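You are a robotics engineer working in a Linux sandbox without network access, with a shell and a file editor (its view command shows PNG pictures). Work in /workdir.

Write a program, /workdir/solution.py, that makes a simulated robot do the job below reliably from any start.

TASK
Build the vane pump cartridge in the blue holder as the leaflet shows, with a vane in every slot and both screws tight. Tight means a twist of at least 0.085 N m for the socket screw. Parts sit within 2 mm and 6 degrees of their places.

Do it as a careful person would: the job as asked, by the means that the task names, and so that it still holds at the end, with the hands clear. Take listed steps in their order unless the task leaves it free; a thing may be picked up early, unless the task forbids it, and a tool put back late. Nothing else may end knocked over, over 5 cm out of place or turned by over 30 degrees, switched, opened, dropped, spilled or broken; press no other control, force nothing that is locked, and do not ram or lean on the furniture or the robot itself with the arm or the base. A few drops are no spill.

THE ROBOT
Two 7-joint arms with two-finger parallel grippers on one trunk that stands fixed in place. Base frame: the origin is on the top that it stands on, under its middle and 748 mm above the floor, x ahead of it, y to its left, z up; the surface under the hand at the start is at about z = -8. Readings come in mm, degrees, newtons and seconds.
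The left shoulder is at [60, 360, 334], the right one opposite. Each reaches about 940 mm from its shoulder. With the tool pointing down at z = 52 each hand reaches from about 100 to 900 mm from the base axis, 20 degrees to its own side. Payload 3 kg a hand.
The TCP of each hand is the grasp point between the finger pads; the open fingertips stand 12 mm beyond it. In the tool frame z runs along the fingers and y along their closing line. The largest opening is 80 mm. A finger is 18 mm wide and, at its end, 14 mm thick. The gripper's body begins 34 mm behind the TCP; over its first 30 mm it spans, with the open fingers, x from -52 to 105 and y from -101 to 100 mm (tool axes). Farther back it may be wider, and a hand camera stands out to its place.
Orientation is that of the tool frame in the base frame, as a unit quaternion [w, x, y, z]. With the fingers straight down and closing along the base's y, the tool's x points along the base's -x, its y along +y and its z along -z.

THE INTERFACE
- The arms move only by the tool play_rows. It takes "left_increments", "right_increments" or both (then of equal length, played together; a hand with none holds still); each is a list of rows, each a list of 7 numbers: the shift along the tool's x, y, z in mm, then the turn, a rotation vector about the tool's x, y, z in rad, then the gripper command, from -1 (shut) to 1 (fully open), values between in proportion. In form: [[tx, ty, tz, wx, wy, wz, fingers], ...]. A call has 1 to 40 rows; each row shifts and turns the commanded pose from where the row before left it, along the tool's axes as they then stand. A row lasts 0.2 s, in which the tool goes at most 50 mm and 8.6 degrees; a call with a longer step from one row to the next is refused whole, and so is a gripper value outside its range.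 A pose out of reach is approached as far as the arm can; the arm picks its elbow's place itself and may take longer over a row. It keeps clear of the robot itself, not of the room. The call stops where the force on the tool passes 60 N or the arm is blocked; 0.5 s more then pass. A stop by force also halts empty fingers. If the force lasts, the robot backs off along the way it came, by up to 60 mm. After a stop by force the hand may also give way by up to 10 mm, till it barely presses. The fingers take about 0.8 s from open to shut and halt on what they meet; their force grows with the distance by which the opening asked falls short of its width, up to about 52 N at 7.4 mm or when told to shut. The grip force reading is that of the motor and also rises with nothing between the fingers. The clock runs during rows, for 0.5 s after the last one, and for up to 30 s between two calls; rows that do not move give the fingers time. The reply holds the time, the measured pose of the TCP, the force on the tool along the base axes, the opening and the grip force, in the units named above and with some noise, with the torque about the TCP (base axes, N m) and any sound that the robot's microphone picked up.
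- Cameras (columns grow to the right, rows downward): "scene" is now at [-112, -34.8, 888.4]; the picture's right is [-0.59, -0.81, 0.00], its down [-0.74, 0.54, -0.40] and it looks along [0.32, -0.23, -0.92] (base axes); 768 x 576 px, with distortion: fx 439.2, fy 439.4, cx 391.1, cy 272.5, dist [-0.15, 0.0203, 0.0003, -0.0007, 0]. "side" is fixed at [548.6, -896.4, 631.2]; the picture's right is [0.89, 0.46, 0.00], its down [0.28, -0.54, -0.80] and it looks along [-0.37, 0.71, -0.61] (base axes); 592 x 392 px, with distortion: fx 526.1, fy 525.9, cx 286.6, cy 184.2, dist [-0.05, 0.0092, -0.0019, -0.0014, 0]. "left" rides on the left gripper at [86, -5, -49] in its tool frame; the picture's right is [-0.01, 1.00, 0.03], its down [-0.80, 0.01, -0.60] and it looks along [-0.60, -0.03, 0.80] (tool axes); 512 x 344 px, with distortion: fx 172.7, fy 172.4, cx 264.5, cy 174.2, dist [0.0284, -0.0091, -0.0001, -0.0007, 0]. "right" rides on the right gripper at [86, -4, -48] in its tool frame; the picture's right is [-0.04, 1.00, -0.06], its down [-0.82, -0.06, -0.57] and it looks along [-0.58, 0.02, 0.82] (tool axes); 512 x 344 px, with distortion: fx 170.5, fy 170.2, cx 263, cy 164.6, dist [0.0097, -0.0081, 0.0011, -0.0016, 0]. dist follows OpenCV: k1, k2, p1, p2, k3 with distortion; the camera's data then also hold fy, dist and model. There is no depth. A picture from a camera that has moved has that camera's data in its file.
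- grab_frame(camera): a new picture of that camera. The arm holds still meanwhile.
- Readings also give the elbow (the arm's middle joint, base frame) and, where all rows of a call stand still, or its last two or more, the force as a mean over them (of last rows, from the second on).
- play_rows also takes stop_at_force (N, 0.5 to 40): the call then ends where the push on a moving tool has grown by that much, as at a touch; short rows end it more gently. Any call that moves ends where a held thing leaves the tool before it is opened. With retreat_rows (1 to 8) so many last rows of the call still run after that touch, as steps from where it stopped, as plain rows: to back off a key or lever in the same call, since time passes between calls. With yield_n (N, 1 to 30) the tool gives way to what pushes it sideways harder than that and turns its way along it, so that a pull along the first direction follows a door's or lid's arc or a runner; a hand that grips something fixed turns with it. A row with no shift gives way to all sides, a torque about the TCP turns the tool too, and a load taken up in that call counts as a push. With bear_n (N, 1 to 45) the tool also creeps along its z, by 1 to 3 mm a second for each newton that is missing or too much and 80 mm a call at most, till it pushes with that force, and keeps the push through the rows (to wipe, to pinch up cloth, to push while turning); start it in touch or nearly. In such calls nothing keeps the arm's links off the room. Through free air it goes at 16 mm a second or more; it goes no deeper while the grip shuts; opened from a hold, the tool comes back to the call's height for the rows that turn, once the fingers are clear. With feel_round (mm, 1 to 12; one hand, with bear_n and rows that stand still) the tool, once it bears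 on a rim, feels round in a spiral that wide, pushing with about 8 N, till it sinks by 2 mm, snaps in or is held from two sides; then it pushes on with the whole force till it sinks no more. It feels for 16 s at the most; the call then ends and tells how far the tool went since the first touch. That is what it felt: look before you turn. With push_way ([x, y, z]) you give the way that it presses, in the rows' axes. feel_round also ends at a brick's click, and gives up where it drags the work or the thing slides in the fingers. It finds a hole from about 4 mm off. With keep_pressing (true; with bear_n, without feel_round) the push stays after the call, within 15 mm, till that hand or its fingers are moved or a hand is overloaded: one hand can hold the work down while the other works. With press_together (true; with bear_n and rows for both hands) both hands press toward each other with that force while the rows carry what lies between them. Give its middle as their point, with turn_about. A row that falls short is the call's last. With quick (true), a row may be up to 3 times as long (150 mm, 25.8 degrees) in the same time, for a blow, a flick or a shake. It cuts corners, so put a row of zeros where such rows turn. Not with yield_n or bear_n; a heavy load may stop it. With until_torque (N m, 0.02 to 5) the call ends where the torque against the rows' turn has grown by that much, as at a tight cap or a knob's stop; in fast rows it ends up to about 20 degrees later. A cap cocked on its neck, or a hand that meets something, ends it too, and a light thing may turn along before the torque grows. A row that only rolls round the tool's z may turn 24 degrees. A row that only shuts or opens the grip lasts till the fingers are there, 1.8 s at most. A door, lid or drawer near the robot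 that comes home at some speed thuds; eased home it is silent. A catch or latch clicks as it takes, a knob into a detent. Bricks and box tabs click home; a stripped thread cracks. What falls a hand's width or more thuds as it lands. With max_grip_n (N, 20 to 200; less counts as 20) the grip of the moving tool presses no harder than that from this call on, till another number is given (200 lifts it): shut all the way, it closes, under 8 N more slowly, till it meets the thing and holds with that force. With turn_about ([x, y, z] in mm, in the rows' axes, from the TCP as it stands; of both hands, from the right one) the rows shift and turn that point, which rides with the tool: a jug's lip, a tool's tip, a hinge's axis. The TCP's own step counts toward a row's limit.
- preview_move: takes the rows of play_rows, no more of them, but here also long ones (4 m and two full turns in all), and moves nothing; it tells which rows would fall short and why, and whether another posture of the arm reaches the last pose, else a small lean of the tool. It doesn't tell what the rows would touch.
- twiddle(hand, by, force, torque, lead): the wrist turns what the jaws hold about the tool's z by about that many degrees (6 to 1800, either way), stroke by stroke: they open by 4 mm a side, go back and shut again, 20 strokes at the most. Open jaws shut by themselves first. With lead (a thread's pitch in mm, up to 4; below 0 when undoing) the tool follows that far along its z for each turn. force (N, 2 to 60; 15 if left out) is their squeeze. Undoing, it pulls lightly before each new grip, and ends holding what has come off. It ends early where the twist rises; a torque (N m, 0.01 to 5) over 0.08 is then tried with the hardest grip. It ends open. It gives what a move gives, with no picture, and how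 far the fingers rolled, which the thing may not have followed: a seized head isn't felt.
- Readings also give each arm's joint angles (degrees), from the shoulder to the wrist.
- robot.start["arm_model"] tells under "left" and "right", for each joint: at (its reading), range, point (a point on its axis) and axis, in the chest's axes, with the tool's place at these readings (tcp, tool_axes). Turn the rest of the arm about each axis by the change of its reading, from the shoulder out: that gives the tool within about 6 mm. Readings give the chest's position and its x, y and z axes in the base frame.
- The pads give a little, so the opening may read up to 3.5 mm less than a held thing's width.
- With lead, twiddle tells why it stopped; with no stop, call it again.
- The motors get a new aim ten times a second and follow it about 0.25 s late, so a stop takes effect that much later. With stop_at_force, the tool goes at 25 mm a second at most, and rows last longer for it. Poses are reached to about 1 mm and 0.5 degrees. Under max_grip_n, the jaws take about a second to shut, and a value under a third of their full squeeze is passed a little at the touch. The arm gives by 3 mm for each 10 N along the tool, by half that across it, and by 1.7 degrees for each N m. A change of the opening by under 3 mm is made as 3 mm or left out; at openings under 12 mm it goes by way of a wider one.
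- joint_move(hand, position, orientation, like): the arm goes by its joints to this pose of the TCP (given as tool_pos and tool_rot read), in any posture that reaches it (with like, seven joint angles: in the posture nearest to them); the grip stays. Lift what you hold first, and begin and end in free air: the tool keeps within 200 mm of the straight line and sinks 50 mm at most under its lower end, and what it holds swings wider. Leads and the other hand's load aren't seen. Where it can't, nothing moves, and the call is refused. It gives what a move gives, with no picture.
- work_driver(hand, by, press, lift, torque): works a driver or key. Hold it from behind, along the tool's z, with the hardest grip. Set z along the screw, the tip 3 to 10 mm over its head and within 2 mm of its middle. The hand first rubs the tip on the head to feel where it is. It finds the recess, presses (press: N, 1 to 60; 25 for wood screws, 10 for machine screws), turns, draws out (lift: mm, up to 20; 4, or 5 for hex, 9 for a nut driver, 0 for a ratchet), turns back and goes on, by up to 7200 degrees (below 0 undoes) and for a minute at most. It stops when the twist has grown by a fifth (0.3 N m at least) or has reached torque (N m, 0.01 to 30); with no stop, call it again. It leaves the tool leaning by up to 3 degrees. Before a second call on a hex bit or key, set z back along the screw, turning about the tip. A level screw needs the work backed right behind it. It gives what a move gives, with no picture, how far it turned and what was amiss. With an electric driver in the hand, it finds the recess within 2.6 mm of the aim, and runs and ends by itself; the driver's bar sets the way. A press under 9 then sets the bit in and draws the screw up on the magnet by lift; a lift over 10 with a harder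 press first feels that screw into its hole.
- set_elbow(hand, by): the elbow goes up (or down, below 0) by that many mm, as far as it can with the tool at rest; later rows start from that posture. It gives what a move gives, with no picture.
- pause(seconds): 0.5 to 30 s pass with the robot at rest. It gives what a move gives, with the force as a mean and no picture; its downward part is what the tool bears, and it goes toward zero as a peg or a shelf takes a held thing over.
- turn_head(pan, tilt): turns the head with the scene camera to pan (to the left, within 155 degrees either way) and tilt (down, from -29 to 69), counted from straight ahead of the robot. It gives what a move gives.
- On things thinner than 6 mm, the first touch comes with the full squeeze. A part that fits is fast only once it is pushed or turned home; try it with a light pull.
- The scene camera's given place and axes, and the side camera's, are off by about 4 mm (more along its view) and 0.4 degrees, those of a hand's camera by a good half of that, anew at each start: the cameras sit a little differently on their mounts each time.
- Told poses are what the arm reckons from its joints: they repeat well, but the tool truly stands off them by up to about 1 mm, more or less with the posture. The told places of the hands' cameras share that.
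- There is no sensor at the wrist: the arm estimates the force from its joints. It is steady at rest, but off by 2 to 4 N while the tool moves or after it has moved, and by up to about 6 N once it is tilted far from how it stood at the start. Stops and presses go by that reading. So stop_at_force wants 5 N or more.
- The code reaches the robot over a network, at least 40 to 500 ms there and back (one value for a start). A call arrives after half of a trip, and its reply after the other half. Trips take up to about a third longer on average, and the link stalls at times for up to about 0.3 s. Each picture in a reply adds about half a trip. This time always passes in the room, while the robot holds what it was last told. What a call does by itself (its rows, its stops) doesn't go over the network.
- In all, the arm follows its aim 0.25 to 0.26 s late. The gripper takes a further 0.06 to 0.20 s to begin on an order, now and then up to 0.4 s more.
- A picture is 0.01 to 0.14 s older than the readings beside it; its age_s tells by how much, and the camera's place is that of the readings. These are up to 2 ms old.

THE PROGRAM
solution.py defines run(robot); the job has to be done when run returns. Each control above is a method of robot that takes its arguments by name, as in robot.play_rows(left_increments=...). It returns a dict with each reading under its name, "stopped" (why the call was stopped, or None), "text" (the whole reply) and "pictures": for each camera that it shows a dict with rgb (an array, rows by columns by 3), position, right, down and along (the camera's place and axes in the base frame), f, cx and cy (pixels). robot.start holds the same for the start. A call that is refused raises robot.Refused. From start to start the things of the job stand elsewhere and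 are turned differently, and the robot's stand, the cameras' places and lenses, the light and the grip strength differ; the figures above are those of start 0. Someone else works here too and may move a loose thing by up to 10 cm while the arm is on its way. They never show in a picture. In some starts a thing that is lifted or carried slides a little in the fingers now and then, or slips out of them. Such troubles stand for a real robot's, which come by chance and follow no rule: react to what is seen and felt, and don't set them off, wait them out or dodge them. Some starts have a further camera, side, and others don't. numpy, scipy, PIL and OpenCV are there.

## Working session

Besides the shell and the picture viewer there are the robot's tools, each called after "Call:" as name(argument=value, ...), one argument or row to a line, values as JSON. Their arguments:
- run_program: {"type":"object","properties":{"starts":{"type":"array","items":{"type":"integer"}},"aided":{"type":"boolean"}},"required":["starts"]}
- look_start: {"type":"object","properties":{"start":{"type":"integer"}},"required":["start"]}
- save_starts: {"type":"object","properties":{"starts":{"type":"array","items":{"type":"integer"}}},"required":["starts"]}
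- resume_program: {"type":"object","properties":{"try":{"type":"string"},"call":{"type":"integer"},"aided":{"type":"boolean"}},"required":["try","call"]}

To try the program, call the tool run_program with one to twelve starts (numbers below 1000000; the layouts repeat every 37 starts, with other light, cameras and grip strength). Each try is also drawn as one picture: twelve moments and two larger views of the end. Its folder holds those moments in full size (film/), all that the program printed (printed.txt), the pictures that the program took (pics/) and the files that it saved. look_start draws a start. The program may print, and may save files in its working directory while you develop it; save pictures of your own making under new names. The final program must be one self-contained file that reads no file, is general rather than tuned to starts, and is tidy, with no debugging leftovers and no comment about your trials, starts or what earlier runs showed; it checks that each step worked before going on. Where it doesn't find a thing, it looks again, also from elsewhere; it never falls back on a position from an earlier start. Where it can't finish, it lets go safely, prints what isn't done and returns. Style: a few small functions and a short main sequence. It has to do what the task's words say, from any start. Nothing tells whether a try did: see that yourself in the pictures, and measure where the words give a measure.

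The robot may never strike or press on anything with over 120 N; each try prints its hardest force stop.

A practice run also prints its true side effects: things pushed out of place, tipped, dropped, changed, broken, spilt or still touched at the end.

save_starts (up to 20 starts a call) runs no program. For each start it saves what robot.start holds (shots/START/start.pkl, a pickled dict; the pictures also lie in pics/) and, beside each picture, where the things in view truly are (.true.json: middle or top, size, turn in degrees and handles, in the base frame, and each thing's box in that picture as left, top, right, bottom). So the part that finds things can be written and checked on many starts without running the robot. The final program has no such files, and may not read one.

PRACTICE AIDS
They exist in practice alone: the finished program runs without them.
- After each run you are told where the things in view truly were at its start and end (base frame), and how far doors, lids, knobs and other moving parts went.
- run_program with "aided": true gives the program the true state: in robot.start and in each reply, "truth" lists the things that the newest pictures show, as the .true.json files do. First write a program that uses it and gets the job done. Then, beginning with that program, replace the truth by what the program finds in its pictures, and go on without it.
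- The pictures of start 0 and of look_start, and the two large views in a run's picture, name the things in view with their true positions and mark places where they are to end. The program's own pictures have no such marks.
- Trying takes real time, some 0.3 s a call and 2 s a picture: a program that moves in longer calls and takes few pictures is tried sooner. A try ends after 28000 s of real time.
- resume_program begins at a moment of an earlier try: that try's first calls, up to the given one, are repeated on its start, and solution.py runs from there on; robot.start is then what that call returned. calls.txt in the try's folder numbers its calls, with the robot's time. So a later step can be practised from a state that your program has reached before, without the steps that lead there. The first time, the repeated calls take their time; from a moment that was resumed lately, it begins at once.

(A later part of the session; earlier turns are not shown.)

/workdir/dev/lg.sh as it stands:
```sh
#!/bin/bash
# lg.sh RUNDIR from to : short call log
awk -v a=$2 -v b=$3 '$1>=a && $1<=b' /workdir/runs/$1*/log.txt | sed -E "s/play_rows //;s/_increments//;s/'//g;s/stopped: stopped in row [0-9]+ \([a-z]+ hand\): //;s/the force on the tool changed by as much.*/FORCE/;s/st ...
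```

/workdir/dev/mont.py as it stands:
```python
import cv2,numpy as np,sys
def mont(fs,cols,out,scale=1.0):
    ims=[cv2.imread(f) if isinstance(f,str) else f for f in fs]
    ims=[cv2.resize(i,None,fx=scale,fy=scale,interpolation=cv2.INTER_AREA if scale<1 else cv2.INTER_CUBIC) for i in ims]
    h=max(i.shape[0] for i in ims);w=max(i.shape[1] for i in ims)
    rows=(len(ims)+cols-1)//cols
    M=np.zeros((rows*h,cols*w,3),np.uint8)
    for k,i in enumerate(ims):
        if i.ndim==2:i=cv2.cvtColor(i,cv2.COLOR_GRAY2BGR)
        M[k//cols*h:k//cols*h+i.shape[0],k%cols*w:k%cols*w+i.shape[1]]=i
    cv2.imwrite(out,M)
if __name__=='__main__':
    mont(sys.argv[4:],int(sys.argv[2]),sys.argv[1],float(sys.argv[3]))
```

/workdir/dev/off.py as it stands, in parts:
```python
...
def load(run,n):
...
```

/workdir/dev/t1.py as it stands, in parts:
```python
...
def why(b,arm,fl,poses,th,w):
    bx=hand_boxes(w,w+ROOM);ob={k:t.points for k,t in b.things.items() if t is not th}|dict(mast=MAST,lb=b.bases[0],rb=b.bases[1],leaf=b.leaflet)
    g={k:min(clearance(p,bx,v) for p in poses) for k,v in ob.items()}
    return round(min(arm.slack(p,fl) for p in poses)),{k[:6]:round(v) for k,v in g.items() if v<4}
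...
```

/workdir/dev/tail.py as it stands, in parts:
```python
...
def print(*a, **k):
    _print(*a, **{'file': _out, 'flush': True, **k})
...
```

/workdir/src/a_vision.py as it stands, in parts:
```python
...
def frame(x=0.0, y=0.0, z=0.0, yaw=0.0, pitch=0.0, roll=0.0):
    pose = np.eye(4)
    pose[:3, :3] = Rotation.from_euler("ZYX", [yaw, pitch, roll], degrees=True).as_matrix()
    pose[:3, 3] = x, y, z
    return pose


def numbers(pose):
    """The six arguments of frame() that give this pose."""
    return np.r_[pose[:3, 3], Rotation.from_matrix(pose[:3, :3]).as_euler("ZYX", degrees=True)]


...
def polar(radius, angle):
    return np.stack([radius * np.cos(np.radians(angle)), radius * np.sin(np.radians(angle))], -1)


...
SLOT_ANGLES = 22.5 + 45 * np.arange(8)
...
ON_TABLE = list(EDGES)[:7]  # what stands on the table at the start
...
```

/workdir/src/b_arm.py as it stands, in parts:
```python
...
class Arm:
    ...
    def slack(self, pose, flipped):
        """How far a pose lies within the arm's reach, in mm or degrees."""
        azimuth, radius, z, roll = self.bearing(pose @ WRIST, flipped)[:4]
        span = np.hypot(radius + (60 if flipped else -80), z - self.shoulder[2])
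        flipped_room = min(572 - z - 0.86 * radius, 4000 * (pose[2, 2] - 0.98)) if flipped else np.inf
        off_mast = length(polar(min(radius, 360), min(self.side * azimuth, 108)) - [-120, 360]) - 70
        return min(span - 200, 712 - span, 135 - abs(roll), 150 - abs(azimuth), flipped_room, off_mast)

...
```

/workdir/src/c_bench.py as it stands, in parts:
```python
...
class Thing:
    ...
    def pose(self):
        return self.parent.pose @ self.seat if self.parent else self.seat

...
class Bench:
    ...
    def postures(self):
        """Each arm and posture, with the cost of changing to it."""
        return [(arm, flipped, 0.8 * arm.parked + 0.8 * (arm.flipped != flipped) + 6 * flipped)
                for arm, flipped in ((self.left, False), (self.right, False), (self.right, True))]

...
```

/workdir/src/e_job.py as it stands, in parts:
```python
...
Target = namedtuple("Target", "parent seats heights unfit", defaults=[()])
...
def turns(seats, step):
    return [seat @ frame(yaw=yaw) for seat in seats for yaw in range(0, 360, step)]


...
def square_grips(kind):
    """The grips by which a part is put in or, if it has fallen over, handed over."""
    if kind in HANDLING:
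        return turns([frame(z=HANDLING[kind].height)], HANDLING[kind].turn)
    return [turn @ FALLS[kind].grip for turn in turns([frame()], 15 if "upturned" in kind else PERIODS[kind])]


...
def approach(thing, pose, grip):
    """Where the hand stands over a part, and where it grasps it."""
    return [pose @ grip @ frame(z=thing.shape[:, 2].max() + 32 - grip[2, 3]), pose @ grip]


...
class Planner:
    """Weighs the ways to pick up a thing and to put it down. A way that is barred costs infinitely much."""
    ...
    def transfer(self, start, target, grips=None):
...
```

```bash
cd /workdir && cat dev/t1.py; cat dev/k1.py; cat dev/vw.py; cat dev/o.sh
```

```text
exec(open('/workdir/dev/off.py').read())
def why(b,arm,fl,poses,th,w):
    bx=hand_boxes(w,w+ROOM);ob={k:t.points for k,t in b.things.items() if t is not th}|dict(mast=MAST,lb=b.bases[0],rb=b.bases[1],leaf=b.leaflet)
    g={k:min(clearance(p,bx,v) for p in poses) for k,v in ob.items()}
    return round(min(arm.slack(p,fl) for p in poses)),{k[:6]:round(v) for k,v in g.items() if v<4}
if __name__=='__main__':
  b=load('045_start41',165);T=b.things;r=T['rotor']
  print({k[:7]:numbers(T[k].pose)[[0,1,3]].round().tolist() for k in ON_TABLE})
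  res=[]
  for g in any_grips(r):
    for arm,fl,_ in b.postures():
        s,gp=why(b,arm,fl,approach(r,r.pose,g),r,37)
        res.append((min([s+12,*gp.values()]),arm.name,fl,numbers(r.pose@g)[3:5].round().tolist(),s,gp))
  for x in sorted(res,key=lambda x:-x[0])[:6]: print(x)
  b=load('045_start65',341);T=b.things
  print({k[:7]:numbers(T[k].pose)[[0,1,3]].round().tolist() for k in ON_TABLE},numbers(b.leaflet_foot)[:4])
  for i in range(1,9):
    v=T[f'vane {i}'];print(i,v.pose[:2,3].round(),*[(arm.name[0],int(fl),*why(b,arm,fl,approach(v,v.pose,g),v,3)) for g in square_grips('vane') for arm,fl,_ in b.postures() if arm.slack(v.pose@g,fl)>-25 and not fl])
from off import *
from scipy.optimize import least_squares
def rot(a,t):
    K=np.array([[0,-a[2],a[1]],[a[2],0,-a[0]],[-a[1],a[0],0]]);return np.eye(3)+np.sin(t)*K+(1-np.cos(t))*K@K
def fk(m,q):
    R=np.eye(3);t=np.array([0,0,334.]);pts=[]
    for a,p,d in zip(m['axis'],np.array(m['point']),np.radians(np.array(q)-m['at'])):
        pts.append(R@p+t);M=rot(a,d);t=t+R@(p-M@p);R=R@M
    return R@m['tcp']+t,R@np.array(m['tool_axes']).T,np.array(pts)
AM=pickle.load(open('../shots/0/start.pkl','rb'))['arm_model']
def ik(name,P):
    m=AM[name];T=P@TOOL;sh=np.array([60,360 if name=='left' else -360]);w=(P@WRIST)[:2,3]-sh
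    az=np.degrees(np.arctan2(w[1],w[0]))
    p0=fk(m,[0,30,0,90,0,60,0])[0];az0=np.degrees(np.arctan2(p0[1]-sh[1],p0[0]-sh[0]))
    best=None
    for q7 in (-135,-45,45):
        def res(q):
            p,R,_=fk(m,q);return np.r_[p-T[:3,3],200*(R-T[:3,:3]).ravel(),q[2]*.5]
        s=least_squares(res,[wrap(az-az0),10,0,120,0,30,q7],max_nfev=40)
        if s.cost<1:
            q=s.x;q[6]=wrap(q[6]+45)-45;q[4]=wrap(q[4]);return q
if __name__=='__main__':
  for z in (170,300,400):
   for x,y in ((430,-100),(430,0),(500,0)):
    for turn in (0,30):
      out=[]
      for g,t,side in (('left','right',-1),('right','left',1)):
        G=frame(x,y,z,90*side+turn,-45);
        for n,P in ((g,G),(t,frame(x,y,z,90*side+turn+90,0,45)),(t,frame(x,y,z,90*side+turn-90,0,-45))):
            q=ik(n,P);out.append(n[0]+(str(q[[1,4,5,6]].round().astype(int).tolist()) if q is not None else '-'))
      print(x,y,z,turn,*[o.replace(' ','') for o in out])
import sys,glob,pickle,cv2
from mont import mont
d=glob.glob(f'/workdir/runs/{sys.argv[1]}')[0]
ims=[]
for n in sys.argv[2:]:
    r=pickle.load(open(f'{d}/v{int(n):04d}.pkl','rb'));im=list(r['pictures'].values())[0]['rgb'][...,::-1].copy();cv2.putText(im,n,(3,20),0,.6,(0,255,255),2);ims.append(im)
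mont(ims,2 if len(ims)<5 else 3,'/workdir/out/m.png')
#!/bin/bash
# o.sh RUN fromline toline [regex] [width]
grep -n -E "${4:-.}" /workdir/runs/$1/out.txt | awk -F: -v a=$2 -v b=$3 '$1>=a && $1<=b' | sed -E "s/ +/ /g;s/([0-9]\.[0-9][0-9])[0-9]+/\1/g;s/\. / /g;s/\.\]/]/g;s/\[ /[/g;s/[',]//g" | cut -c1-${5:-130}
```

```bash
cd /workdir && dev/lg.sh 048_start96 42 58 j 330 | cut -c1-330 | sed 's/None preview_move//' | head -16
```

```text
42 98.9 set_elbow {hand: right, by: 200} [2.0, -695.7, 199.5] [0.6, -0.4, -1.8] 80.0 [-74.2, -26.1, -29.4, 164.5, -19.1, 40.3, -76.4] {right hand out of reach, approached as far as the arm can: row 1} 
43 103.0 joint_move {hand: right, position: [23.633882689944635, -566.8096281325637, 130.0], orientation: [5.914589856893348e-17, 0.2588190451025207, 0.9659258262890682, -1.584809575715882e-17], like: [-112, 0, 0, 158, -145, -20, 55]} [23.8, -566.6, 130.3] [1.1, -0.7, -0.3] 80.0 [-4.6, 20.0, -109.2, 163.5, -139.1, -29.6, 58.2] {
44  {right: 25} {right hand would fall short: "row 5, 20, 21, 22, 25 (row 5: the arm would meet the robots body; short by 46.0 mm and 7.0 degrees; another posture of the arm reaches the last pose)"} right hand would fall short: row 5, 20, 21, 22, 25 (row 5: the arm would meet the robots body; short by 46.0 mm an
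45  {right: 29} {right hand would fall short: "row 1 (row 1: the arm would meet the robots body; short by 23.0 mm and 5.0 degrees; another posture of the arm reaches the last pose)"} right hand would fall short: row 1 (row 1: the arm would meet the robots body; short by 23.0 mm and 5.0 degrees; another posture o
46  {right: 30} {right hand would fall short: "row 1, 2 (row 1: the arm would meet the robots body; short by 12.0 mm and 5.0 degrees; another posture of the arm reaches the last pose)"} right hand would fall short: row 1, 2 (row 1: the arm would meet the robots body; short by 12.0 mm and 5.0 degrees; another pos
47  {right: 19} {right hand would fall short: "row 7, 8, 9, 10, 11, 12, 13, 14, 15, 16, 17, 18, 19 (row 7: the arm would meet the robots body; short by 12.0 mm and 6.0 degrees; another posture of the arm reaches the last pose)"} right hand would fall short: row 7, 8, 9, 10, 11, 12, 13, 14, 15, 16, 17, 18, 19 (ro
48  {right: 31} {right hand would fall short: row 30 (row 30: joint 1, 6 at its end (1 is at the shoulder); short by 7.0 mm and 1.0 degrees; another posture of the arm reaches the last pose)} right hand would fall short: row 30 (row 30: joint 1, 6 at its end (1 is at the shoulder); short by 7.0 mm and 1.0 degree
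49  {right: 28} {right hand would fall short: "row 1, 2, 3, 4, 5, 6, 7, 8 (row 1: the arm would meet the robots body; short by 15.0 mm and 0.0 degrees; another posture of the arm reaches the last pose)"} right hand would fall short: row 1, 2, 3, 4, 5, 6, 7, 8 (row 1: the arm would meet the robots body; short by 
50  {right: 31} {right hand would fall short: "row 8, 11, 12, 13, 14, 15 (row 8: the arm would meet the robots body; short by 26.0 mm and 7.0 degrees; another posture of the arm reaches the last pose)"} right hand would fall short: row 8, 11, 12, 13, 14, 15 (row 8: the arm would meet the robots body; short by 26
51  {right: 31} {right hand would fall short: "row 1, 3, 4, 5 (row 1: the arm would meet the robots body; short by 22.0 mm and 0.0 degrees; another posture of the arm reaches the last pose)"} right hand would fall short: row 1, 3, 4, 5 (row 1: the arm would meet the robots body; short by 22.0 mm and 0.0 degrees;
52  {right: 1} ok
53 110.5 {right: 1} [23.7, -566.9, 129.8] [1.0, 0.1, -0.5] 0.0 [-5.2, 19.9, -108.6, 163.3, -139.1, -29.5, 58.1] {} 
54 114.9 joint_move {hand: right, position: [1.0596195932436956, -694.8346360241508, 200.0], orientation: [6.099933241728101e-17, 0.08715574274765815, 0.9961946980917454, -5.336750069161485e-18], like: [-100, -20, 0, 165, 0, 40, -90]} [0.9, -694.9, 200.3] [-0.3, -1.6, -0.5] 0.0 [-97.3, -23.7, -3.2, 165.2, -2.0, 38.6, -88.8] {} 
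55  {right: 28} ok
56 121.4 {right: 28} [382.0, -301.2, 397.4] [-0.1, -0.2, -0.5] 0.0 [-54.4, -65.9, 43.9, 143.6, 39.1, 93.8, -29.9] {} 
57 123.6 set_elbow {hand: right, by: 200} [382.4, -301.6, 397.5] [0.4, 0.7, -0.4] 0.0 [3.0, -42.6, 5.8, 147.1, 4.1, 75.6, 6.5] {right hand out of reach, approached as far as the arm can: row 1} 
```

```bash
cd /workdir && grep -h "joint_move" runs/04[4-8]*/log.txt | grep -- "-145" | sed -E "s/.*'position': (\[[^]]*\]).*'like': \[[^]]*\]\}/\1/" | sed -E 's/([0-9]\.[0-9])[0-9]+/\1/g' | cut -c1-170 | head -20; dev/lg.sh 048_start96 40 42 j 200; dev/lg.sh 048_start74 1 60 j 200 | grep -B3 -A6 joint_move | cut -c1-180 | head -12
```

```text
[23.4, -566.9, 130.0] [23.6, -566.6, 130.4] [2.0, -0.3, 0.0] 80.0 [-5.8, 22.2, -108.7, 164.2, -135.6, -30.7, 53.9] {} 
[23.6, -566.8, 130.0] [24.1, -566.7, 129.9] [-0.4, -0.6, -0.1] 80.0 [-4.0, 18.7, -109.3, 163.1, -140.9, -28.9, 60.5] {} 
[23.6, -566.8, 130.0] [24.0, -566.1, 129.7] [-1.2, 0.2, -1.1] 79.8 [-3.7, 18.8, -109.5, 163.2, -141.1, -28.7, 60.6] {} 
[23.3, -566.8, 130.0] [23.3, -566.8, 129.9] [0.0, 0.9, -2.6] 80.1 [-4.0, 18.2, -109.2, 162.8, -141.8, -28.7, 61.3] {} 
[23.3, -566.8, 130.0] [23.3, -566.2, 130.0] [0.9, 1.4, -0.7] 80.1 [-4.6, 18.8, -108.7, 163.0, -141.1, -29.0, 60.6] {} 
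[23.3, -566.8, 130.0] [22.8, -566.6, 129.8] [1.7, -0.6, -0.3] 17.4 [-4.3, 18.1, -109.0, 162.7, -142.0, -28.7, 61.2] {} 
[23.3, -566.8, 130.0] [23.2, -566.2, 129.6] [-1.6, 0.7, -1.4] 17.4 [-4.0, 18.3, -109.3, 163.0, -141.7, -28.6, 60.9] {} 
[23.3, -566.8, 130.0] [23.1, -566.6, 130.1] [-0.4, 0.9, -1.1] 17.4 [-3.9, 18.3, -109.1, 162.8, -142.0, -28.7, 61.5] {} 
[23.5, -567.0, 130.0] [23.2, -566.9, 129.7] [1.6, -0.4, 1.7] 80.0 [-4.5, 18.1, -108.8, 162.7, -142.0, -28.8, 61.5] {} 
[23.5, -567.0, 130.0] [23.4, -566.6, 129.6] [0.0, -1.1, 0.2] 80.0 [-3.9, 18.2, -109.3, 162.9, -141.8, -28.5, 61.2] {} 
[23.5, -566.7, 130.0] [23.7, -566.6, 129.6] [1.6, -1.0, -1.8] 80.1 [-5.1, 19.6, -108.7, 163.3, -139.4, -29.4, 58.3] {} 
[23.5, -566.7, 130.0] [23.5, -566.5, 130.2] [-0.5, -1.1, -1.6] 14.8 [-5.5, 19.9, -108.2, 163.1, -139.5, -29.7, 58.6] {} 
[23.5, -566.7, 130.0] [23.3, -566.7, 130.0] [0.3, -2.7, -1.3] 15.1 [-5.5, 19.7, -108.4, 163.2, -139.3, -29.6, 58.3] {} 
[23.6, -566.8, 130.0] [23.8, -566.6, 130.3] [1.1, -0.7, -0.3] 80.0 [-4.6, 20.0, -109.2, 163.5, -139.1, -29.6, 58.2] {} 
40 None preview_move {right: 28} ok
41 97.2 {right: 28} [1.9, -695.3, 199.3] [0.5, -0.8, -1.8] 80.0 [-43.3, -44.3, -63.7, 161.4, -49.8, 54.6, -54.2] {} 
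42 98.9 set_elbow {hand: right, by: 200} [2.0, -695.7, 199.5] [0.6, -0.4, -1.8] 80.0 [-74.2, -26.1, -29.4, 164.5, -19.1, 40.3, -76.4] {right hand out of reach, approached as far as the arm can: row 1}
35 None preview_move {right: 28} ok
36 85.2 {right: 28} [2.5, -696.1, 197.8] [1.7, 0.6, 0.5] 80.1 [-40.0, -48.2, -66.8, 160.8, -53.9, 57.8, -51.3] {} 
37 87.0 set_elbow {hand: right, by: 200} [2.9, -695.8, 197.9] [1.0, -0.1, -0.2] 80.1 [-77.9, -25.0, -24.9, 164.7, -16.1, 39.4, -78.5] {right hand out of reach, approached as far as
38 91.0 joint_move {hand: right, position: [23.533882689944633, -566.7096281325637, 130.0], orientation: [5.914589856893348e-17, 0.2588190451025207, 0.9659258262890682, -1.58480957
39 None preview_move {right: 21} ok
40 99.8 {right: 40} [236.7, -241.9, 150.5] [0.2, 1.6, 0.3] 0.0 [138.7, 19.7, -117.2, 161.3, -146.3, -32.6, -39.0] {} 
41 100.6 {right: 1} [236.7, -241.8, 150.6] [0.2, 1.5, 0.3] 0.0 [138.8, 19.7, -117.3, 161.3, -146.3, -32.6, -39.2] {} 
42 101.8 {right: 3} [236.7, -241.9, 150.6] [0.1, 1.5, 0.1] 0.0 [138.8, 19.7, -117.3, 161.3, -146.3, -32.6, -39.2] {} 
43 None grab_frame {camera: right} {taken: } 
44 None preview_move {right: 6} ok
--
51 None grab_frame {camera: right} {taken: } 
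```

```bash
cd /workdir && cat > dev/pv.sh <<'E'
#!/bin/bash
# pv.sh RUNDIR from to [n]: compact log with preview reasons
/workdir/dev/lg.sh $1 $2 $3 j 600 | sed -E 's/None preview_move//;s/\{(left|right) hand would fall short: "?row ([0-9]+)[0-9, ]* \(row [0-9]+: ([^;]*); short by ([0-9]+)[^}]*\}.*/X row \2 \3 \4mm/;s/the arm would meet the //;s/ \(1 is at the shoulder\)//;s/\{(left|right) hand out of reach.*/OOR/;s/([0-9])\.[0-9]+/\1/g;s/,//g;s/None grab_frame/look/;s/\{taken: \}//;s/\{\} *$//;s/orientation: \[[^]]*\]//' | cut -c1-${5:-170} | head -${4:-30}
E
chmod +x dev/pv.sh; dev/o.sh 048_start102 18 40 . 200; grep -n "^#" runs/048_start102/out.txt | tail -5 | cut -c1-20
```

```text
18: mark port plate 0.83 [-0.1 0.1 0 ]
19: INHAND [-1.8 -0.1 -0.3] 0
20: down 14 [0.5 -0.1 12.2 0 ]
21: press 12 [0.6 0.1 8.9 0 ] [-1.2 1.6 11.7]
22: press 19 [1.7 -0 4.1 0 ] [0.5 1.0 15.8]
23: press 26 [1.3 -0.2 -2.2 0 ] [0.5 2.5 25.7]
24: top 0.63
25: TRUE 93 [-0.7 0.4] -0.2 2
26:plan dowel 4.0 (left False [0.0 0.0 135.0 0.0])
27:#97 locate pin block 0.62 0.8 moved [-1 0.4 0 -0 ]
28: held 3.8 [-0.1 -0.2 0 0.2]
29:#107 mark holder 0.63 [0.2 -0.3 0 ]
30: mark port plate 0.72 [-0.2 -0 -0.1]
31: INHAND [-0.9 -0.1 -0.3] 1
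32: down 14 [0.6 0.1 11.9 -0.1]
33: press 12 [1 0.1 8.9 -0.1] [2.0 0.9 9.9]
34: press 19 [1.9 0.2 7 -0.1] [2.4 0.5 17.3]
35: press 26 [2 0.3 0.6 -0.2] [3.7 -1.5 22.1]
36: top 2.93
37: press 12 [1.1 -0.2 2.2 0 ] [-0.7 2.4 11.9]
38: press 19 [1.3 -0.3 2.1 0 ] [0.4 3.0 18.4]
39: press 26 [1.3 -0.3 1.8 -0.1] [-2.8 4.5 27.4]
40: press 33 [0.9 -0.4 1.3 0 ] [-1.4 4.1 32.4]
29:#107 mark holder 
44:#134 locate rotor
48:#151 locate rotor
52:#168 locate rotor
56:#185 locate rotor
```

```bash
cd /workdir && dev/o.sh 048_start102 43 50 . 200; dev/pv.sh 048_start102 128 150 24; cd dev; python3 vw.py 048_start102 134 151
```

```text
43:plan rotor 7.3 (left False [0.0 0.0 -165.0 0.0])
44:#134 locate rotor 0.23 0.36 moved [-31 -13.9 0 12.4]
45:trouble: the rotor is not where it was
46:trouble: the left hand finds no way to [250 90 400]
47:plan rotor 7.3 (left False [0.0 0.0 -165.0 0.0])
48:#151 locate rotor 0.22 0.34 moved [-30.1 -14.2 0 13.1]
49:trouble: the rotor is not where it was
50:trouble: the left hand finds no way to [250 90 400]
128  {left: 13} X row 12 joint 4 at its end 13mm
129  {left: 15} X row 14 robots body 18mm
130  {left: 16} X row 15 robots body 18mm
131  {left: 19} X row 18 joint 4 at its end 16mm
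132  {left: 20} ok
133 193 {left: 20} [121 82 56] [1 -1 0] 48 [55 4 13 173 -26 2 -48] 
134 look {camera: left}  
135 194 {left: 4} [121 82 59] [1 -0 -0] 48 [43 3 25 173 -27 3 -47] OOR
136  {left: 32} X row 1 joint 4 at its end 30mm
137  {left: 33} X row 1 joint 4 at its end 32mm
138  {left: 35} X row 1 joint 4 at its end 31mm
139  {left: 34} X row 1 joint 4 at its end 31mm
140  {left: 35} X row 1 joint 4 at its end 29mm
141  {left: 32} X row 1 joint 4 at its end 28mm
142  {left: 21} X row 1 joint 4 at its end 28mm
143  {left: 35} X row 1 joint 4 at its end 29mm
144  {left: 34} X row 1 joint 4 at its end 28mm
145  {left: 19} X row 1 joint 4 at its end 20mm
146  {left: 33} X row 1 joint 4 at its end 29mm
147  {left: 22} X row 1 joint 4 at its end 29mm
148 197 {left: 4} [121 82 60] [1 -0 -0] 48 [42 3 27 174 -25 3 -49] OOR
149  {left: 2} ok
150 198 {left: 2} [121 82 55] [1 0 0] 48 [41 5 24 172 -35 3 -42] 
```

View /workdir/out/m.png

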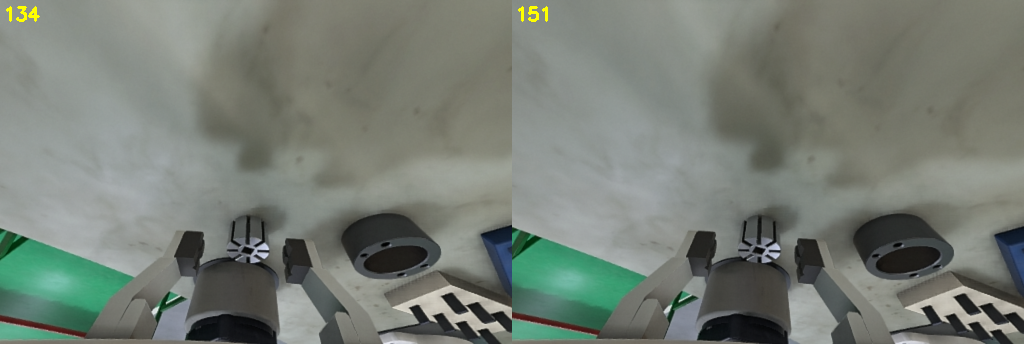

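```bash
cd /workdir && grep -n "driven\|work_driver" runs/048_start83/out.txt | cut -c1-150 | head; n=$(grep work_driver runs/048_start83/log.txt | head -1 | cut -d' ' -f1); dev/pv.sh 048_start83 $((n-8)) $((n+9)) 18 330
```

```text
166:  #510 work_driver the bit has found no recess 0.0
167: driven [ 336.2 -209.1  147.8  -77.7   -0.8    1.5]
502 look {camera: right}  
503  {right: 3} ok
504 746 {right: 3} [335 -210 165] [1 -1 1] 16 [9 -24 23 170 17 32 -16] 
505 748 {right: 10 saf: 6} [336 -209 144] [-0 -0 1] 16 [8 -18 24 171 16 27 -16] {stopped: "stopped in row 9 (right hand): FORCE
506 749 {right: 1} [336 -210 151] [-0 1 0] 16 [9 -20 23 171 17 28 -17] 
507 750 {right: 1} [336 -210 151] [-0 1 0] 16 [9 -20 23 171 17 28 -17] 
508 751 {right: 1} [335 -209 151] [-0 1 0] 16 [9 -20 23 171 17 28 -17] 
509 752 {right: 1} [336 -210 151] [-0 1 0] 16 [9 -20 23 171 17 28 -17] 
510 803 work_driver {hand: right by: 7200 press: 10 lift: 5 torque: 0} [336 -209 147] [0 -0 3] 16 [89 -48 -76 166 -67 53 -207] {stopped: the bit has found no recess turned: 0} 
511 804 {right: 1} [338 -210 148] [0 0 4] 16 [91 -52 -78 165 -67 56 -209] 
512 805 {right: 3} [339 -210 164] [0 -0 0] 16 [90 -57 -76 164 -67 62 -209] 
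513  {right: 22} X row 3 joint 2 7 at its end 1mm
514  {right: 23} X row 3 joint 2 7 at its end 1mm
515  {right: 25} X row 4 joint 2 7 at its end 1mm
516  {right: 25} X row 4 joint 2 7 at its end 1mm
517  {right: 27} X row 5 joint 2 7 at its end 2mm
518  {right: 23} X row 3 joint 2 7 at its end 3mm
519  {right: 26} X row 2 joint 2 7 at its end 5mm
```

```bash
cd /workdir && for s in 78 91 100 90 89 107; do echo == $s; grep -B1 work_driver runs/048_start$s/log.txt | grep -v '^--' | sed -E "s/\{'hand': '([lr])[^}]*\}/\1/;s/play_rows \{[^}]*\}/./;s/([0-9])\.[0-9]+/\1/g;s/[,']//g;s/\] \[[^]]*\] [0-9]+ \[/] [/;s/work_driver/W/;s/stopped: //;s/the twist has grown.*turned/TIGHT/" | awk 'NR==1 || /W/' | cut -c1-130; done
```

```text
== 78
516 886 . [224 -22 152] [68 -2 -2 153 0 29 -17] {} 
517 946 W l [223 -20 150] [39 -2 27 153 4 29 -164] {turned: 599} 
519 1006 W l [222 -22 144] [10 -2 56 152 5 29 -164] {turned: 729} 
521 1058 W l [225 -22 146] [-27 41 88 147 -58 51 -179] {turned: 401} 
523 1096 W l [223 -23 135] [-37 -3 105 152 6 28 -163] {TIGHT: 408} 
525 1117 W l [224 -24 135] [-44 -2 111 151 4 29 -115] {TIGHT: 51} 
527 1138 W l [223 -23 135] [-44 -1 111 152 3 28 -62] {TIGHT: 0} 
539 1225 W l [220 25 147] [-39 49 94 154 -64 56 -181] {turned: 111} 
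541 1276 W l [221 25 148] [-38 56 94 154 -69 63 -180] {turned: 261} 
543 1339 W l [221 27 145] [-39 55 94 155 -70 61 -173] {turned: 401} 
545 1390 W l [221 26 145] [-38 55 94 154 -69 62 -173] {turned: 341} 
547 1413 W l [220 27 136] [-38 47 92 155 -66 53 -130] {TIGHT: 178} 
549 1430 W l [220 26 135] [-53 15 110 160 -32 27 22] {TIGHT: 5} 
== 91
634 856 . [195 -36 155] [48 -2 23 152 3 30 -10] {} 
635 920 W l [195 -34 149] [29 -2 42 152 4 29 -155] {turned: 841} 
637 968 W l [195 -34 151] [19 -3 52 152 6 29 -175] {turned: 659} 
639 1004 W l [196 -35 139] [14 -0 56 152 1 28 -121] {TIGHT: 664} 
641 1020 W l [196 -36 139] [-24 -2 96 152 4 28 46] {TIGHT: 0} 
653 1096 W l [225 -72 153] [8 8 59 143 -14 33 -202] {turned: 372} 
655 1159 W l [227 -71 151] [-13 25 78 141 -42 40 -191] {turned: 322} 
657 1209 W l [228 -72 146] [-13 33 78 139 -49 46 -180] {turned: 271} 
659 1253 W l [227 -73 139] [-11 34 77 140 -51 45 -182] {TIGHT: 316} 
661 1270 W l [227 -73 139] [19 9 47 144 -13 30 23] {TIGHT: 5} 
== 100
581 864 . [291 -16 149] [59 1 -1 148 -0 29 -24] {} 
582 931 W l [288 -14 144] [37 1 20 150 -2 26 -173] {turned: 141} 
584 995 W l [291 -13 146] [-23 11 79 147 -20 32 -202] {turned: 421} 
586 1046 W l [291 -15 141] [-30 40 83 143 -58 49 -176] {turned: 291} 
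588 1091 W l [292 -14 131] [-28 36 80 144 -56 43 -162] {TIGHT: 956} 
590 1107 W l [292 -15 131] [2 7 53 148 -14 27 43] {TIGHT: 5} 
603 1184 W l [296 -62 143] [-18 37 76 136 -53 47 -186] {turned: 101} 
605 1240 W l [296 -62 141] [-15 32 73 137 -48 43 -168] {turned: 889} 
607 1290 W l [297 -63 138] [-11 28 69 137 -43 39 -155] {turned: 970} 
609 1300 W l [297 -64 131] [7 16 51 139 -24 32 -76] {TIGHT: 130} 
611 1309 W l [297 -64 131] [5 17 52 139 -26 32 -84] {TIGHT: 5} 
== 90
552 747 . [316 -68 149] [56 9 2 137 -0 33 -25] {} 
553 810 W l [318 -70 142] [37 11 20 137 -11 32 -84] {the bit has found no recess turned: 0} 
563 880 W l [316 -66 144] [-4 20 60 136 -29 36 -193] {turned: 371} 
565 938 W l [316 -67 141] [-11 29 68 135 -42 41 -180] {turned: 533} 
567 988 W l [316 -67 141] [-13 33 70 134 -46 44 -187] {turned: 342} 
569 1033 W l [316 -66 132] [2 20 54 136 -29 34 -97] {TIGHT: 258} 
571 1049 W l [315 -66 132] [30 12 27 137 -11 31 62] {TIGHT: 0} 
584 1124 W l [311 -18 147] [-18 12 71 145 -22 32 -204] {turned: 381} 
586 1170 W l [311 -17 143] [-26 26 78 143 -44 39 -174] {turned: 971} 
588 1204 W l [311 -17 133] [-10 13 63 145 -25 30 -92] {TIGHT: 640} 
590 1217 W l [311 -17 133] [12 7 42 146 -9 28 60] {TIGHT: 4} 
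== 89
586 907 . [328 -172 155] [11 -19 28 168 19 30 -41] {} 
587 955 W r [327 -171 150] [58 -18 -28 168 -18 28 -208] {the bit has found no recess turned: 0} 
598 1022 W r [326 -174 153] [8 -19 32 168 20 30 112] {turned: 534} 
600 1079 W r [325 -174 150] [11 -18 29 169 18 28 98] {turned: 1210} 
602 1092 W r [327 -173 140] [21 -15 16 169 10 24 31] {TIGHT: 210} 
604 1107 W r [326 -172 140] [49 -14 -16 169 -8 25 -128] {TIGHT: 5} 
615 1177 W r [289 -140 153] [9 -23 42 169 29 32 110] {turned: 615} 
617 1234 W r [289 -139 150] [15 -20 35 169 23 29 99] {turned: 1211} 
619 1259 W r [290 -139 140] [60 -16 -20 170 -12 25 -150] {TIGHT: 336} 
621 1268 W r [290 -138 140] [58 -16 -17 170 -11 25 -139] {TIGHT: 4} 
== 107
606 873 . [255 -192 154] [70 20 -0 119 1 40 -5] {} 
607 931 W l [255 -192 149] [19 34 54 116 -37 48 -188] {turned: 555} 
609 993 W l [255 -189 148] [11 42 63 116 -48 53 -183] {turned: 634} 
611 1040 W l [252 -191 137] [21 34 51 117 -36 46 -108] {TIGHT: 882} 
613 1056 W l [253 -191 137] [49 23 21 120 -13 37 48] {TIGHT: 5} 
623 1126 W l [219 -155 150] [7 36 66 125 -46 49 -181] {turned: 505} 
625 1193 W l [219 -156 146] [5 40 69 125 -51 51 -185] {turned: 322} 
627 1247 W l [218 -156 146] [6 39 68 125 -50 51 -184] {turned: 161} 
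629 1307 W l [218 -156 137] [11 34 61 125 -42 46 -132] {TIGHT: 607} 
631 1323 W l [218 -156 137] [39 19 32 129 -18 34 19] {TIGHT: 5} 
```

```bash
cd /workdir && dev/o.sh 048_start86 1 70 "pin b|plan dowel" 250 | sed -E 's/holde.*(pin b: \([^)]*\)).*/\1/;s/vane :.*(pin b: \([^)]*\)).*/\1/' | head -16;  dev/o.sh 048_start91 1 270 "locate pin b" 250; cd dev; python3 - <<'E'
import re,subprocess,pickle,cv2
from mont import mont
ims=[]
for s,k in ((86,3),(91,3)):
    ns=re.findall(r'#(\d+) locate pin',open(f'../runs/048_start{s}/out.txt').read())[:k]
    for n in ns:
        r=pickle.load(open(f'../runs/048_start{s}/v{int(n):04d}.pkl','rb'));im=list(r['pictures'].values())[0]['rgb'][...,::-1].copy();cv2.putText(im,f'{s}/{n}',(3,20),0,.6,(0,255,255),2);ims.append(im)
mont(ims,3,'/workdir/out/m.png')
E
```

```text
1:survey {pin b: (0.73 508 -140 -65)
14:plan dowel 1.8 (right False [0.0 0.0 45.0 0.0])
15:#62 locate pin block 0.39 0.76 moved [1.9 0.7 0 -0.1]
26:plan dowel 2.5 (left False [0.0 0.0 -105.0 0.0])
27:#94 locate pin block 0.56 0.39 moved [1.5 -0.9 0 -0.3]
28:trouble: the pin block is not where it was
29:survey {pin b: (0.74 502 -140 -65)
30:plan dowel 2.5 (left False [0.0 0.0 -105.0 0.0])
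31:#103 locate pin block 0.57 0.3 moved [4.6 0 0 -0.4]
32:trouble: the pin block is not where it was
33:survey {pin b: (0.75 502 -140 -65)
34:survey {pin b: (0.75 502 -140 -65)
35:survey {pin b: (0.75 500 -142 -65)
36:#117survey {pin b: (0.75 500 -142 -65)
37:#120survey {pin b: (0.75 500 -142 -65)
38:#124survey {pin b: (0.75 500 -142 -65)
15:#67 locate pin block 0.59 0.56 moved [-0.4 1.2 0 0 ]
28:#94 locate pin block 0.47 0.3 moved [0 0.1 0 -0.1]
32:#103 locate pin block 0.48 0.28 moved [0.9 0.8 0 -0 ]
42:#130 locate pin block 0.55 0.7 moved [0.8 7.8 0 -0.1]
44:#133 locate pin block 0.56 0.74 moved [0.4 -0.4 0 0 ]
175:#556 locate pin block 0.5 0.45 moved [1 2.8 0 -0.3]
184:#583 locate pin block 0.46 0.37 moved [0.4 -0.1 0 0.3]
188:#592 locate pin block 0.47 0.43 moved [2 2.7 0 -0.1]
197:#620 locate pin block 0.64 0.68 moved [-1 -0 0 0.1]
225:#667 locate pin block 0.74 0.79 moved [-0.9 0.2 0 0.1]
```

View /workdir/out/m.png

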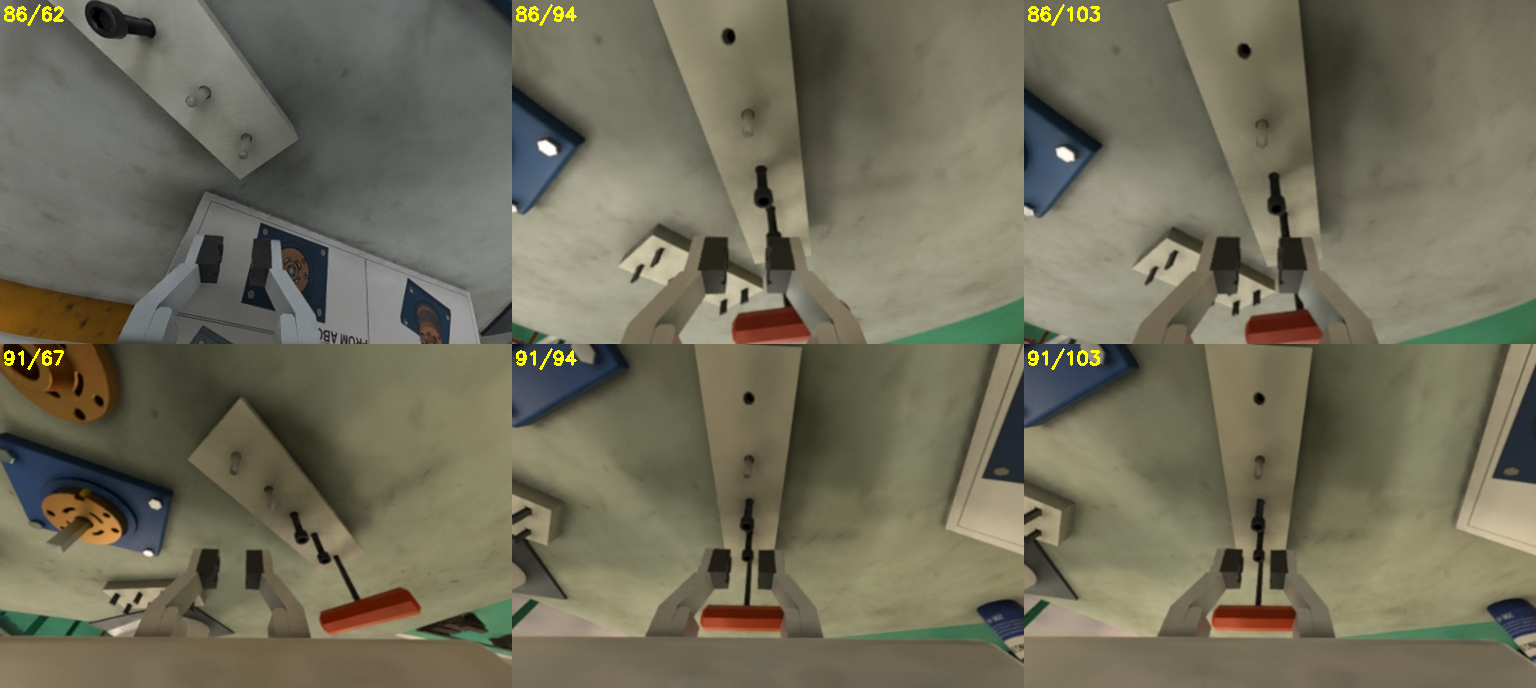

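```bash
cd /workdir
n=$(grep -n roomy runs/048_start104/out.txt | head -1 | cut -d: -f1); dev/o.sh 048_start104 $n 200 "plan|roomy|locate|trouble" 100 | head -24; ls runs/048_start104/s*.pkl | tail -7 | xargs -n1 basename | tr '\n' ' '
```

```text
55:roomy [51 33 0 -25] 13
56:plan vane 5.6 (left False [0.0 0.0 0.0 0.0])
57:#164 locate vane block 0.73 0.81 moved [-1.6 0 0 0 ]
59:plan vane 7.8 (left False [0.0 0.0 0.0 0.0])
60:#176 locate vane block 0.72 0.86 moved [-1.8 -5.5 0 5.5]
61:plan vane inf False
62:plan vane inf False
63:trouble: no hand can take the vane
65:roomy [-14 14 0 -0] 13
66:plan vane 11.0 (left False [0.0 0.0 0.0 0.0])
67:#190 locate vane block 0.72 0.84 moved [-1.1 0.1 0 -0.3]
69:plan vane 10.5 (left False [0.0 0.0 0.0 0.0])
70:#203 locate vane block 0.71 0.87 moved [-1.2 -2 0 3.2]
71:plan vane inf False
72:plan vane inf False
73:trouble: no hand can take the vane
81:plan vane 12.0 (left False [0.0 0.0 0.0 0.0])
82:plan vane 12.2 (left False [0.0 0.0 0.0 0.0])
83:#268 locate vane block 0.73 0.84 moved [-3 -4.1 0 1.3]
84:plan vane inf False
85:plan vane inf False
86:trouble: no hand can take the vane
94:plan vane 12.0 (left False [0.0 0.0 0.0 0.0])
95:plan vane 12.2 (left False [0.0 0.0 0.0 0.0])
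s0119.pkl s0140.pkl s0161.pkl s0176.pkl s0215.pkl s0280.pkl s0345.pkl 
```

```bash
cd /workdir && n=$(grep -n "plan screw" runs/048_start74/out.txt | head -1 | cut -d: -f1); dev/o.sh 048_start74 $n $((n+16)) "." 140 | grep -v survey
```

```text
164:plan screw inf False
165:plan screw 3.5 (right False [0.0 0.0 90.0 0.0])
166:#512 locate pin block 0.56 0.66 moved [4.2 0.8 0 0.2]
167: held 8.6 [-0.2 -0.2 0.5 0 ]
168:#524 locate pin block 0.53 0.82 moved [-0.7 1.3 0 0.3]
169: INHAND [-0.4 -0.2 0.5] 1
170: down 22 [0.4 -0.1 -0.1 -0 ]
171: top 7.08
172:plan screw 5.3 (left False [0.0 0.0 -150.0 0.0])
173:#544 locate pin block 0.55 0.83 moved [3.5 0.1 0 -0.9]
174:trouble: the fingers closed to 0.0 mm on the screw
176:plan screw 5.2 (left False [0.0 0.0 -150.0 0.0])
177:#562 locate pin block 0.53 0.84 moved [5.9 0.8 0 -0.4]
178:plan screw 4.5 (left False [0.0 0.0 -150.0 0.0])
179:#565 locate pin block 0.55 0.84 moved [-0.2 0 0 0 ]
180:trouble: the fingers closed to 0.0 mm on the screw
```

```bash
cd /workdir && dev/pv.sh 048_start74 526 543 18 150; dev/pv.sh 048_start74 579 582 18 150;  cd dev; python3 vw.py 048_start74 524 544
```

```text
526 910 {right: 3} [398 -274 84] [0 0 -0] 8 [33 2 -18 164 2 14 -62] 
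527 912 {right: 6 saf: 8} [398 -274 69] [1 -2 0] 8 [38 6 -20 164 11 10 -69] 
528 913 {right: 1} [399 -274 69] [1 -1 -0] 8 [38 6 -20 163 11 10 -69] 
529 913 {right: 1} [398 -275 68] [1 -0 -0] 8 [38 6 -20 164 11 10 -69] 
530 914 {right: 1} [398 -274 68] [1 -0 -0] 8 [38 6 -20 164 11 10 -69] 
531 917 {right: 9 saf: 8} [399 -274 44] [0 -0 -0] 8 [32 12 -12 162 20 6 -75] {stopped: "stopped in row 9 (right hand): FORCE
532 918 {right: 3} [399 -274 44] [0 -0 -1] 19 [32 12 -12 162 20 6 -75] 
533 919 {right: 3} [397 -275 85] [2 -1 -0] 19 [40 2 -25 164 2 13 -62] 
534 921 {right: 3} [398 -275 84] [1 -1 -0] 8 [40 2 -25 164 2 13 -62] 
535 922 {right: 1} [398 -275 77] [-0 -0 0] 8 [40 4 -24 164 6 12 -65] 
536 923 {right: 8 saf: 8} [398 -274 66] [0 0 0] 8 [38 7 -21 163 12 10 -69] {stopped: "stopped in row 6 (right hand): FORCE
537 924 {right: 2} [397 -275 104] [-0 -0 -2] 8 [40 -3 -27 165 -5 18 -56] 
538  {right: 20} ok
539 929 {right: 20} [379 -300 399] [1 0 -1] 8 [16 -43 -4 147 -3 75 13] 
540 931 {right: 6} [330 -330 620] [0 0 -1] 8 [14 -42 -4 113 -2 109 11] 
541 934 {left: 11} [249 88 399] [0 1 -1] 70 [47 -42 5 146 4 75 51] 
542  {left: 20} ok
543 942 {left: 39} [355 -286 80] [0 2 -1] 21 [55 47 12 86 -12 47 -92] 
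579 1006 {right: 7} [378 -300 399] [0 0 0] 8 [16 -43 -4 147 -3 76 13] 
580  {right: 13} ok
581 1009 {right: 13} [427 -259 137] [-0 -1 0] 80 [9 -5 6 159 1 25 44] {heard: thud} 
582 look {camera: right}  
```

View /workdir/out/m.png

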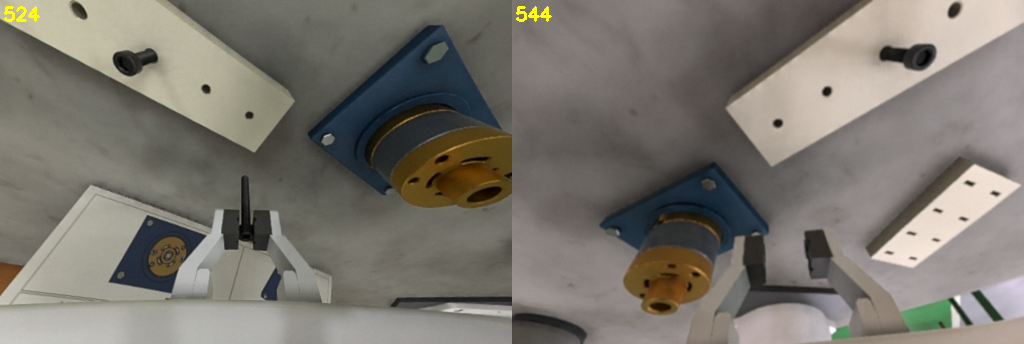

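```bash
cd /workdir && awk '$1>=531 && $1<=536' runs/048_start74/log.txt | cut -c1-330 | sed -E 's/\[([-0-9.]+, ){6}[-0-9.]+\] //'; ls runs/048_start74 | grep -v "pkl" | tr '\n' ' '; sed -n '531,534p' runs/048_start74/calls.txt | cut -c1-250; cat dev/st.sh; ls runs/048_start74/s*.pkl | xargs -n1 basename | tr '\n' ' '
```

```text
531 917.2 play_rows {'right_increments': 9, 'stop_at_force': 8} [399.1, -274.3, 44.9] [0.3, -0.6, -0.4] 8.6 {'stopped': "stopped in row 9 (right hand): the force on the tool changed by as much as was asked; the commanded pose now lies on the row's line, as far along as the tool got"} 
532 918.6 play_rows {'right_increments': 3} [399.0, -274.4, 44.9] [0.9, -0.4, -1.0] 19.5 {} 
533 919.8 play_rows {'right_increments': 3} [397.9, -275.5, 85.0] [2.0, -1.5, -0.6] 19.5 {} 
534 921.2 play_rows {'right_increments': 3} [398.0, -275.5, 84.9] [1.9, -1.4, -0.6] 8.6 {} 
535 922.0 play_rows {'right_increments': 1} [398.3, -275.5, 77.4] [-0.1, -0.3, 0.1] 8.6 {} 
536 923.7 play_rows {'right_increments': 8, 'stop_at_force': 8} [398.3, -274.8, 66.6] [0.6, 0.9, 0.5] 8.6 {'stopped': "stopped in row 6 (right hand): the force on the tool changed by as much as was asked; the commanded pose now lies on the row's line, as far along as the tool got"} 
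calls.txt film film.png log.txt out.txt pics printed.txt solution.py 531 917.2 s play_rows
532 918.6 s play_rows
533 919.8 s play_rows
534 921.2 s play_rows
#!/bin/bash
# st.sh RUN N : embed saved state for resuming
cd /workdir; python3 -c "
import glob
f=glob.glob('runs/$1*/s%04d.pkl'%$2)[0]
open('solution.py','a').write('\nSTATE=%r\nSTATE_N=$2\n'%open(f,'rb').read())"
s0051.pkl s0088.pkl s0119.pkl s0147.pkl s0214.pkl s0238.pkl s0275.pkl s0301.pkl s0328.pkl s0349.pkl s0351.pkl s0402.pkl s0424.pkl s0445.pkl s0468.pkl s0505.pkl s0551.pkl s0572.pkl s0668.pkl s0781.pkl s0865.pkl s1094.pkl 
```

```bash
cd /workdir/dev && cat > t5.py <<'E'
exec(open('/workdir/dev/t1.py').read().split('if __name__')[0])
slots = [frame(*polar(14.2, angle), 0, angle) for angle in SLOT_ANGLES]
for n in (161,176,215):
    b=load('048_start104',n);T=b.things
    tg=Target(T["rotor"], turns(slots, 180), (48, 24, 21))
    print({k[:7]:numbers(T[k].pose)[[0,1,3]].round().tolist() for k in ON_TABLE[:3]})
    for i in range(1,9):
        v=T[f'vane {i}'];c=Planner(b,v).transfer(v.pose,tg).cost
        if c>9: print(i,v.pose[:2,3].round(),round(c,1),*[(arm.name[0],int(fl),*why(b,arm,fl,approach(v,v.pose,g),v,3)) for g in square_grips('vane') for arm,fl,_ in b.postures() if arm.slack(v.pose@g,fl)>-25])
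E
python3 t5.py | sed "s/[',]//g"
```

```text
{holder: [229.0 -80.0 -89.0] vane bl: [105.0 -185.0 63.0] pin blo: [316.0 -295.0 -109.0]}
1 [  97. -241.] inf (l 0 63 {rb: -27}) (r 1 -1 {rb: -27}) (l 0 20 {rb: -27}) (r 1 -1 {rb: -27})
2 [ 113. -209.] inf (l 0 65 {rb: -31}) (r 1 32 {rb: -31}) (l 0 22 {rb: -31}) (r 1 32 {rb: -31})
3 [ 129. -177.] inf (l 0 66 {rb: -9}) (r 1 39 {rb: -9}) (l 0 24 {rb: -9}) (r 1 51 {rb: -9})
5 [  64. -225.] inf (l 0 53 {rb: -30}) (r 1 9 {rb: -30}) (l 0 17 {rb: -30}) (r 1 9 {rb: -30})
6 [  81. -193.] inf (l 0 62 {rb: -28}) (r 1 25 {rb: -28}) (l 0 19 {rb: -28}) (r 1 40 {rb: -28})
7 [  97. -161.] inf (l 0 64 {rb: -3}) (r 1 29 {rb: -3}) (l 0 21 {rb: -3}) (r 1 61 {rb: -3})
8 [ 113. -129.] 9.3 (l 0 66 {}) (r 0 -26 {}) (r 1 31 {}) (l 0 23 {}) (r 0 -26 {}) (r 1 59 {})
{holder: [229.0 -80.0 -89.0] vane bl: [101.0 -130.0 44.0] pin blo: [316.0 -295.0 -109.0]}
1 [  74. -181.] inf (l 0 52 {rb: -4}) (r 1 3 {rb: -4}) (l 0 38 {rb: -4}) (r 1 51 {rb: -4})
5 [  50. -155.] 9.8 (l 0 43 {}) (r 1 -4 {}) (l 0 35 {}) (r 1 57 {})
6 [  76. -130.] 9.5 (l 0 52 {}) (r 0 -32 {}) (r 1 3 {}) (l 0 38 {mast: -2}) (r 1 64 {mast: -2})
7 [ 102. -105.] 9.6 (l 0 49 {}) (r 0 -7 {}) (r 1 8 {}) (l 0 41 {mast: -11}) (r 1 69 {mast: -11})
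8 [127. -80.] 9.7 (l 0 45 {}) (r 0 21 {}) (r 1 12 {}) (l 0 45 {mast: -11}) (r 1 65 {mast: -11})
{holder: [229.0 -80.0 -89.0] vane bl: [83.0 -133.0 47.0] pin blo: [312.0 -294.0 -110.0]}
1 [  60. -185.] inf (l 0 50 {rb: -6}) (r 1 2 {rb: -6}) (l 0 32 {rb: -6}) (r 1 47 {rb: -6})
4 [ 132. -105.] 9.6 (l 0 49 {}) (r 0 -1 {}) (r 1 18 {}) (l 0 41 {mast: -10}) (r 1 72 {mast: -10})
5 [  33. -160.] 10.3 (l 0 31 {}) (r 1 -5 {}) (l 0 30 {}) (r 1 52 {})
6 [  57. -134.] 9.6 (l 0 48 {}) (r 0 -36 {}) (r 1 2 {}) (l 0 32 {mast: 2}) (r 1 59 {mast: 2})
7 [  82. -107.] 9.5 (l 0 55 {}) (r 0 -11 {}) (r 1 7 {}) (l 0 35 {mast: -9}) (r 1 65 {mast: -9})
8 [106. -81.] 9.5 (l 0 52 {}) (r 0 16 {}) (r 1 12 {}) (l 0 38 {mast: -11}) (r 1 69 {mast: -11})
```

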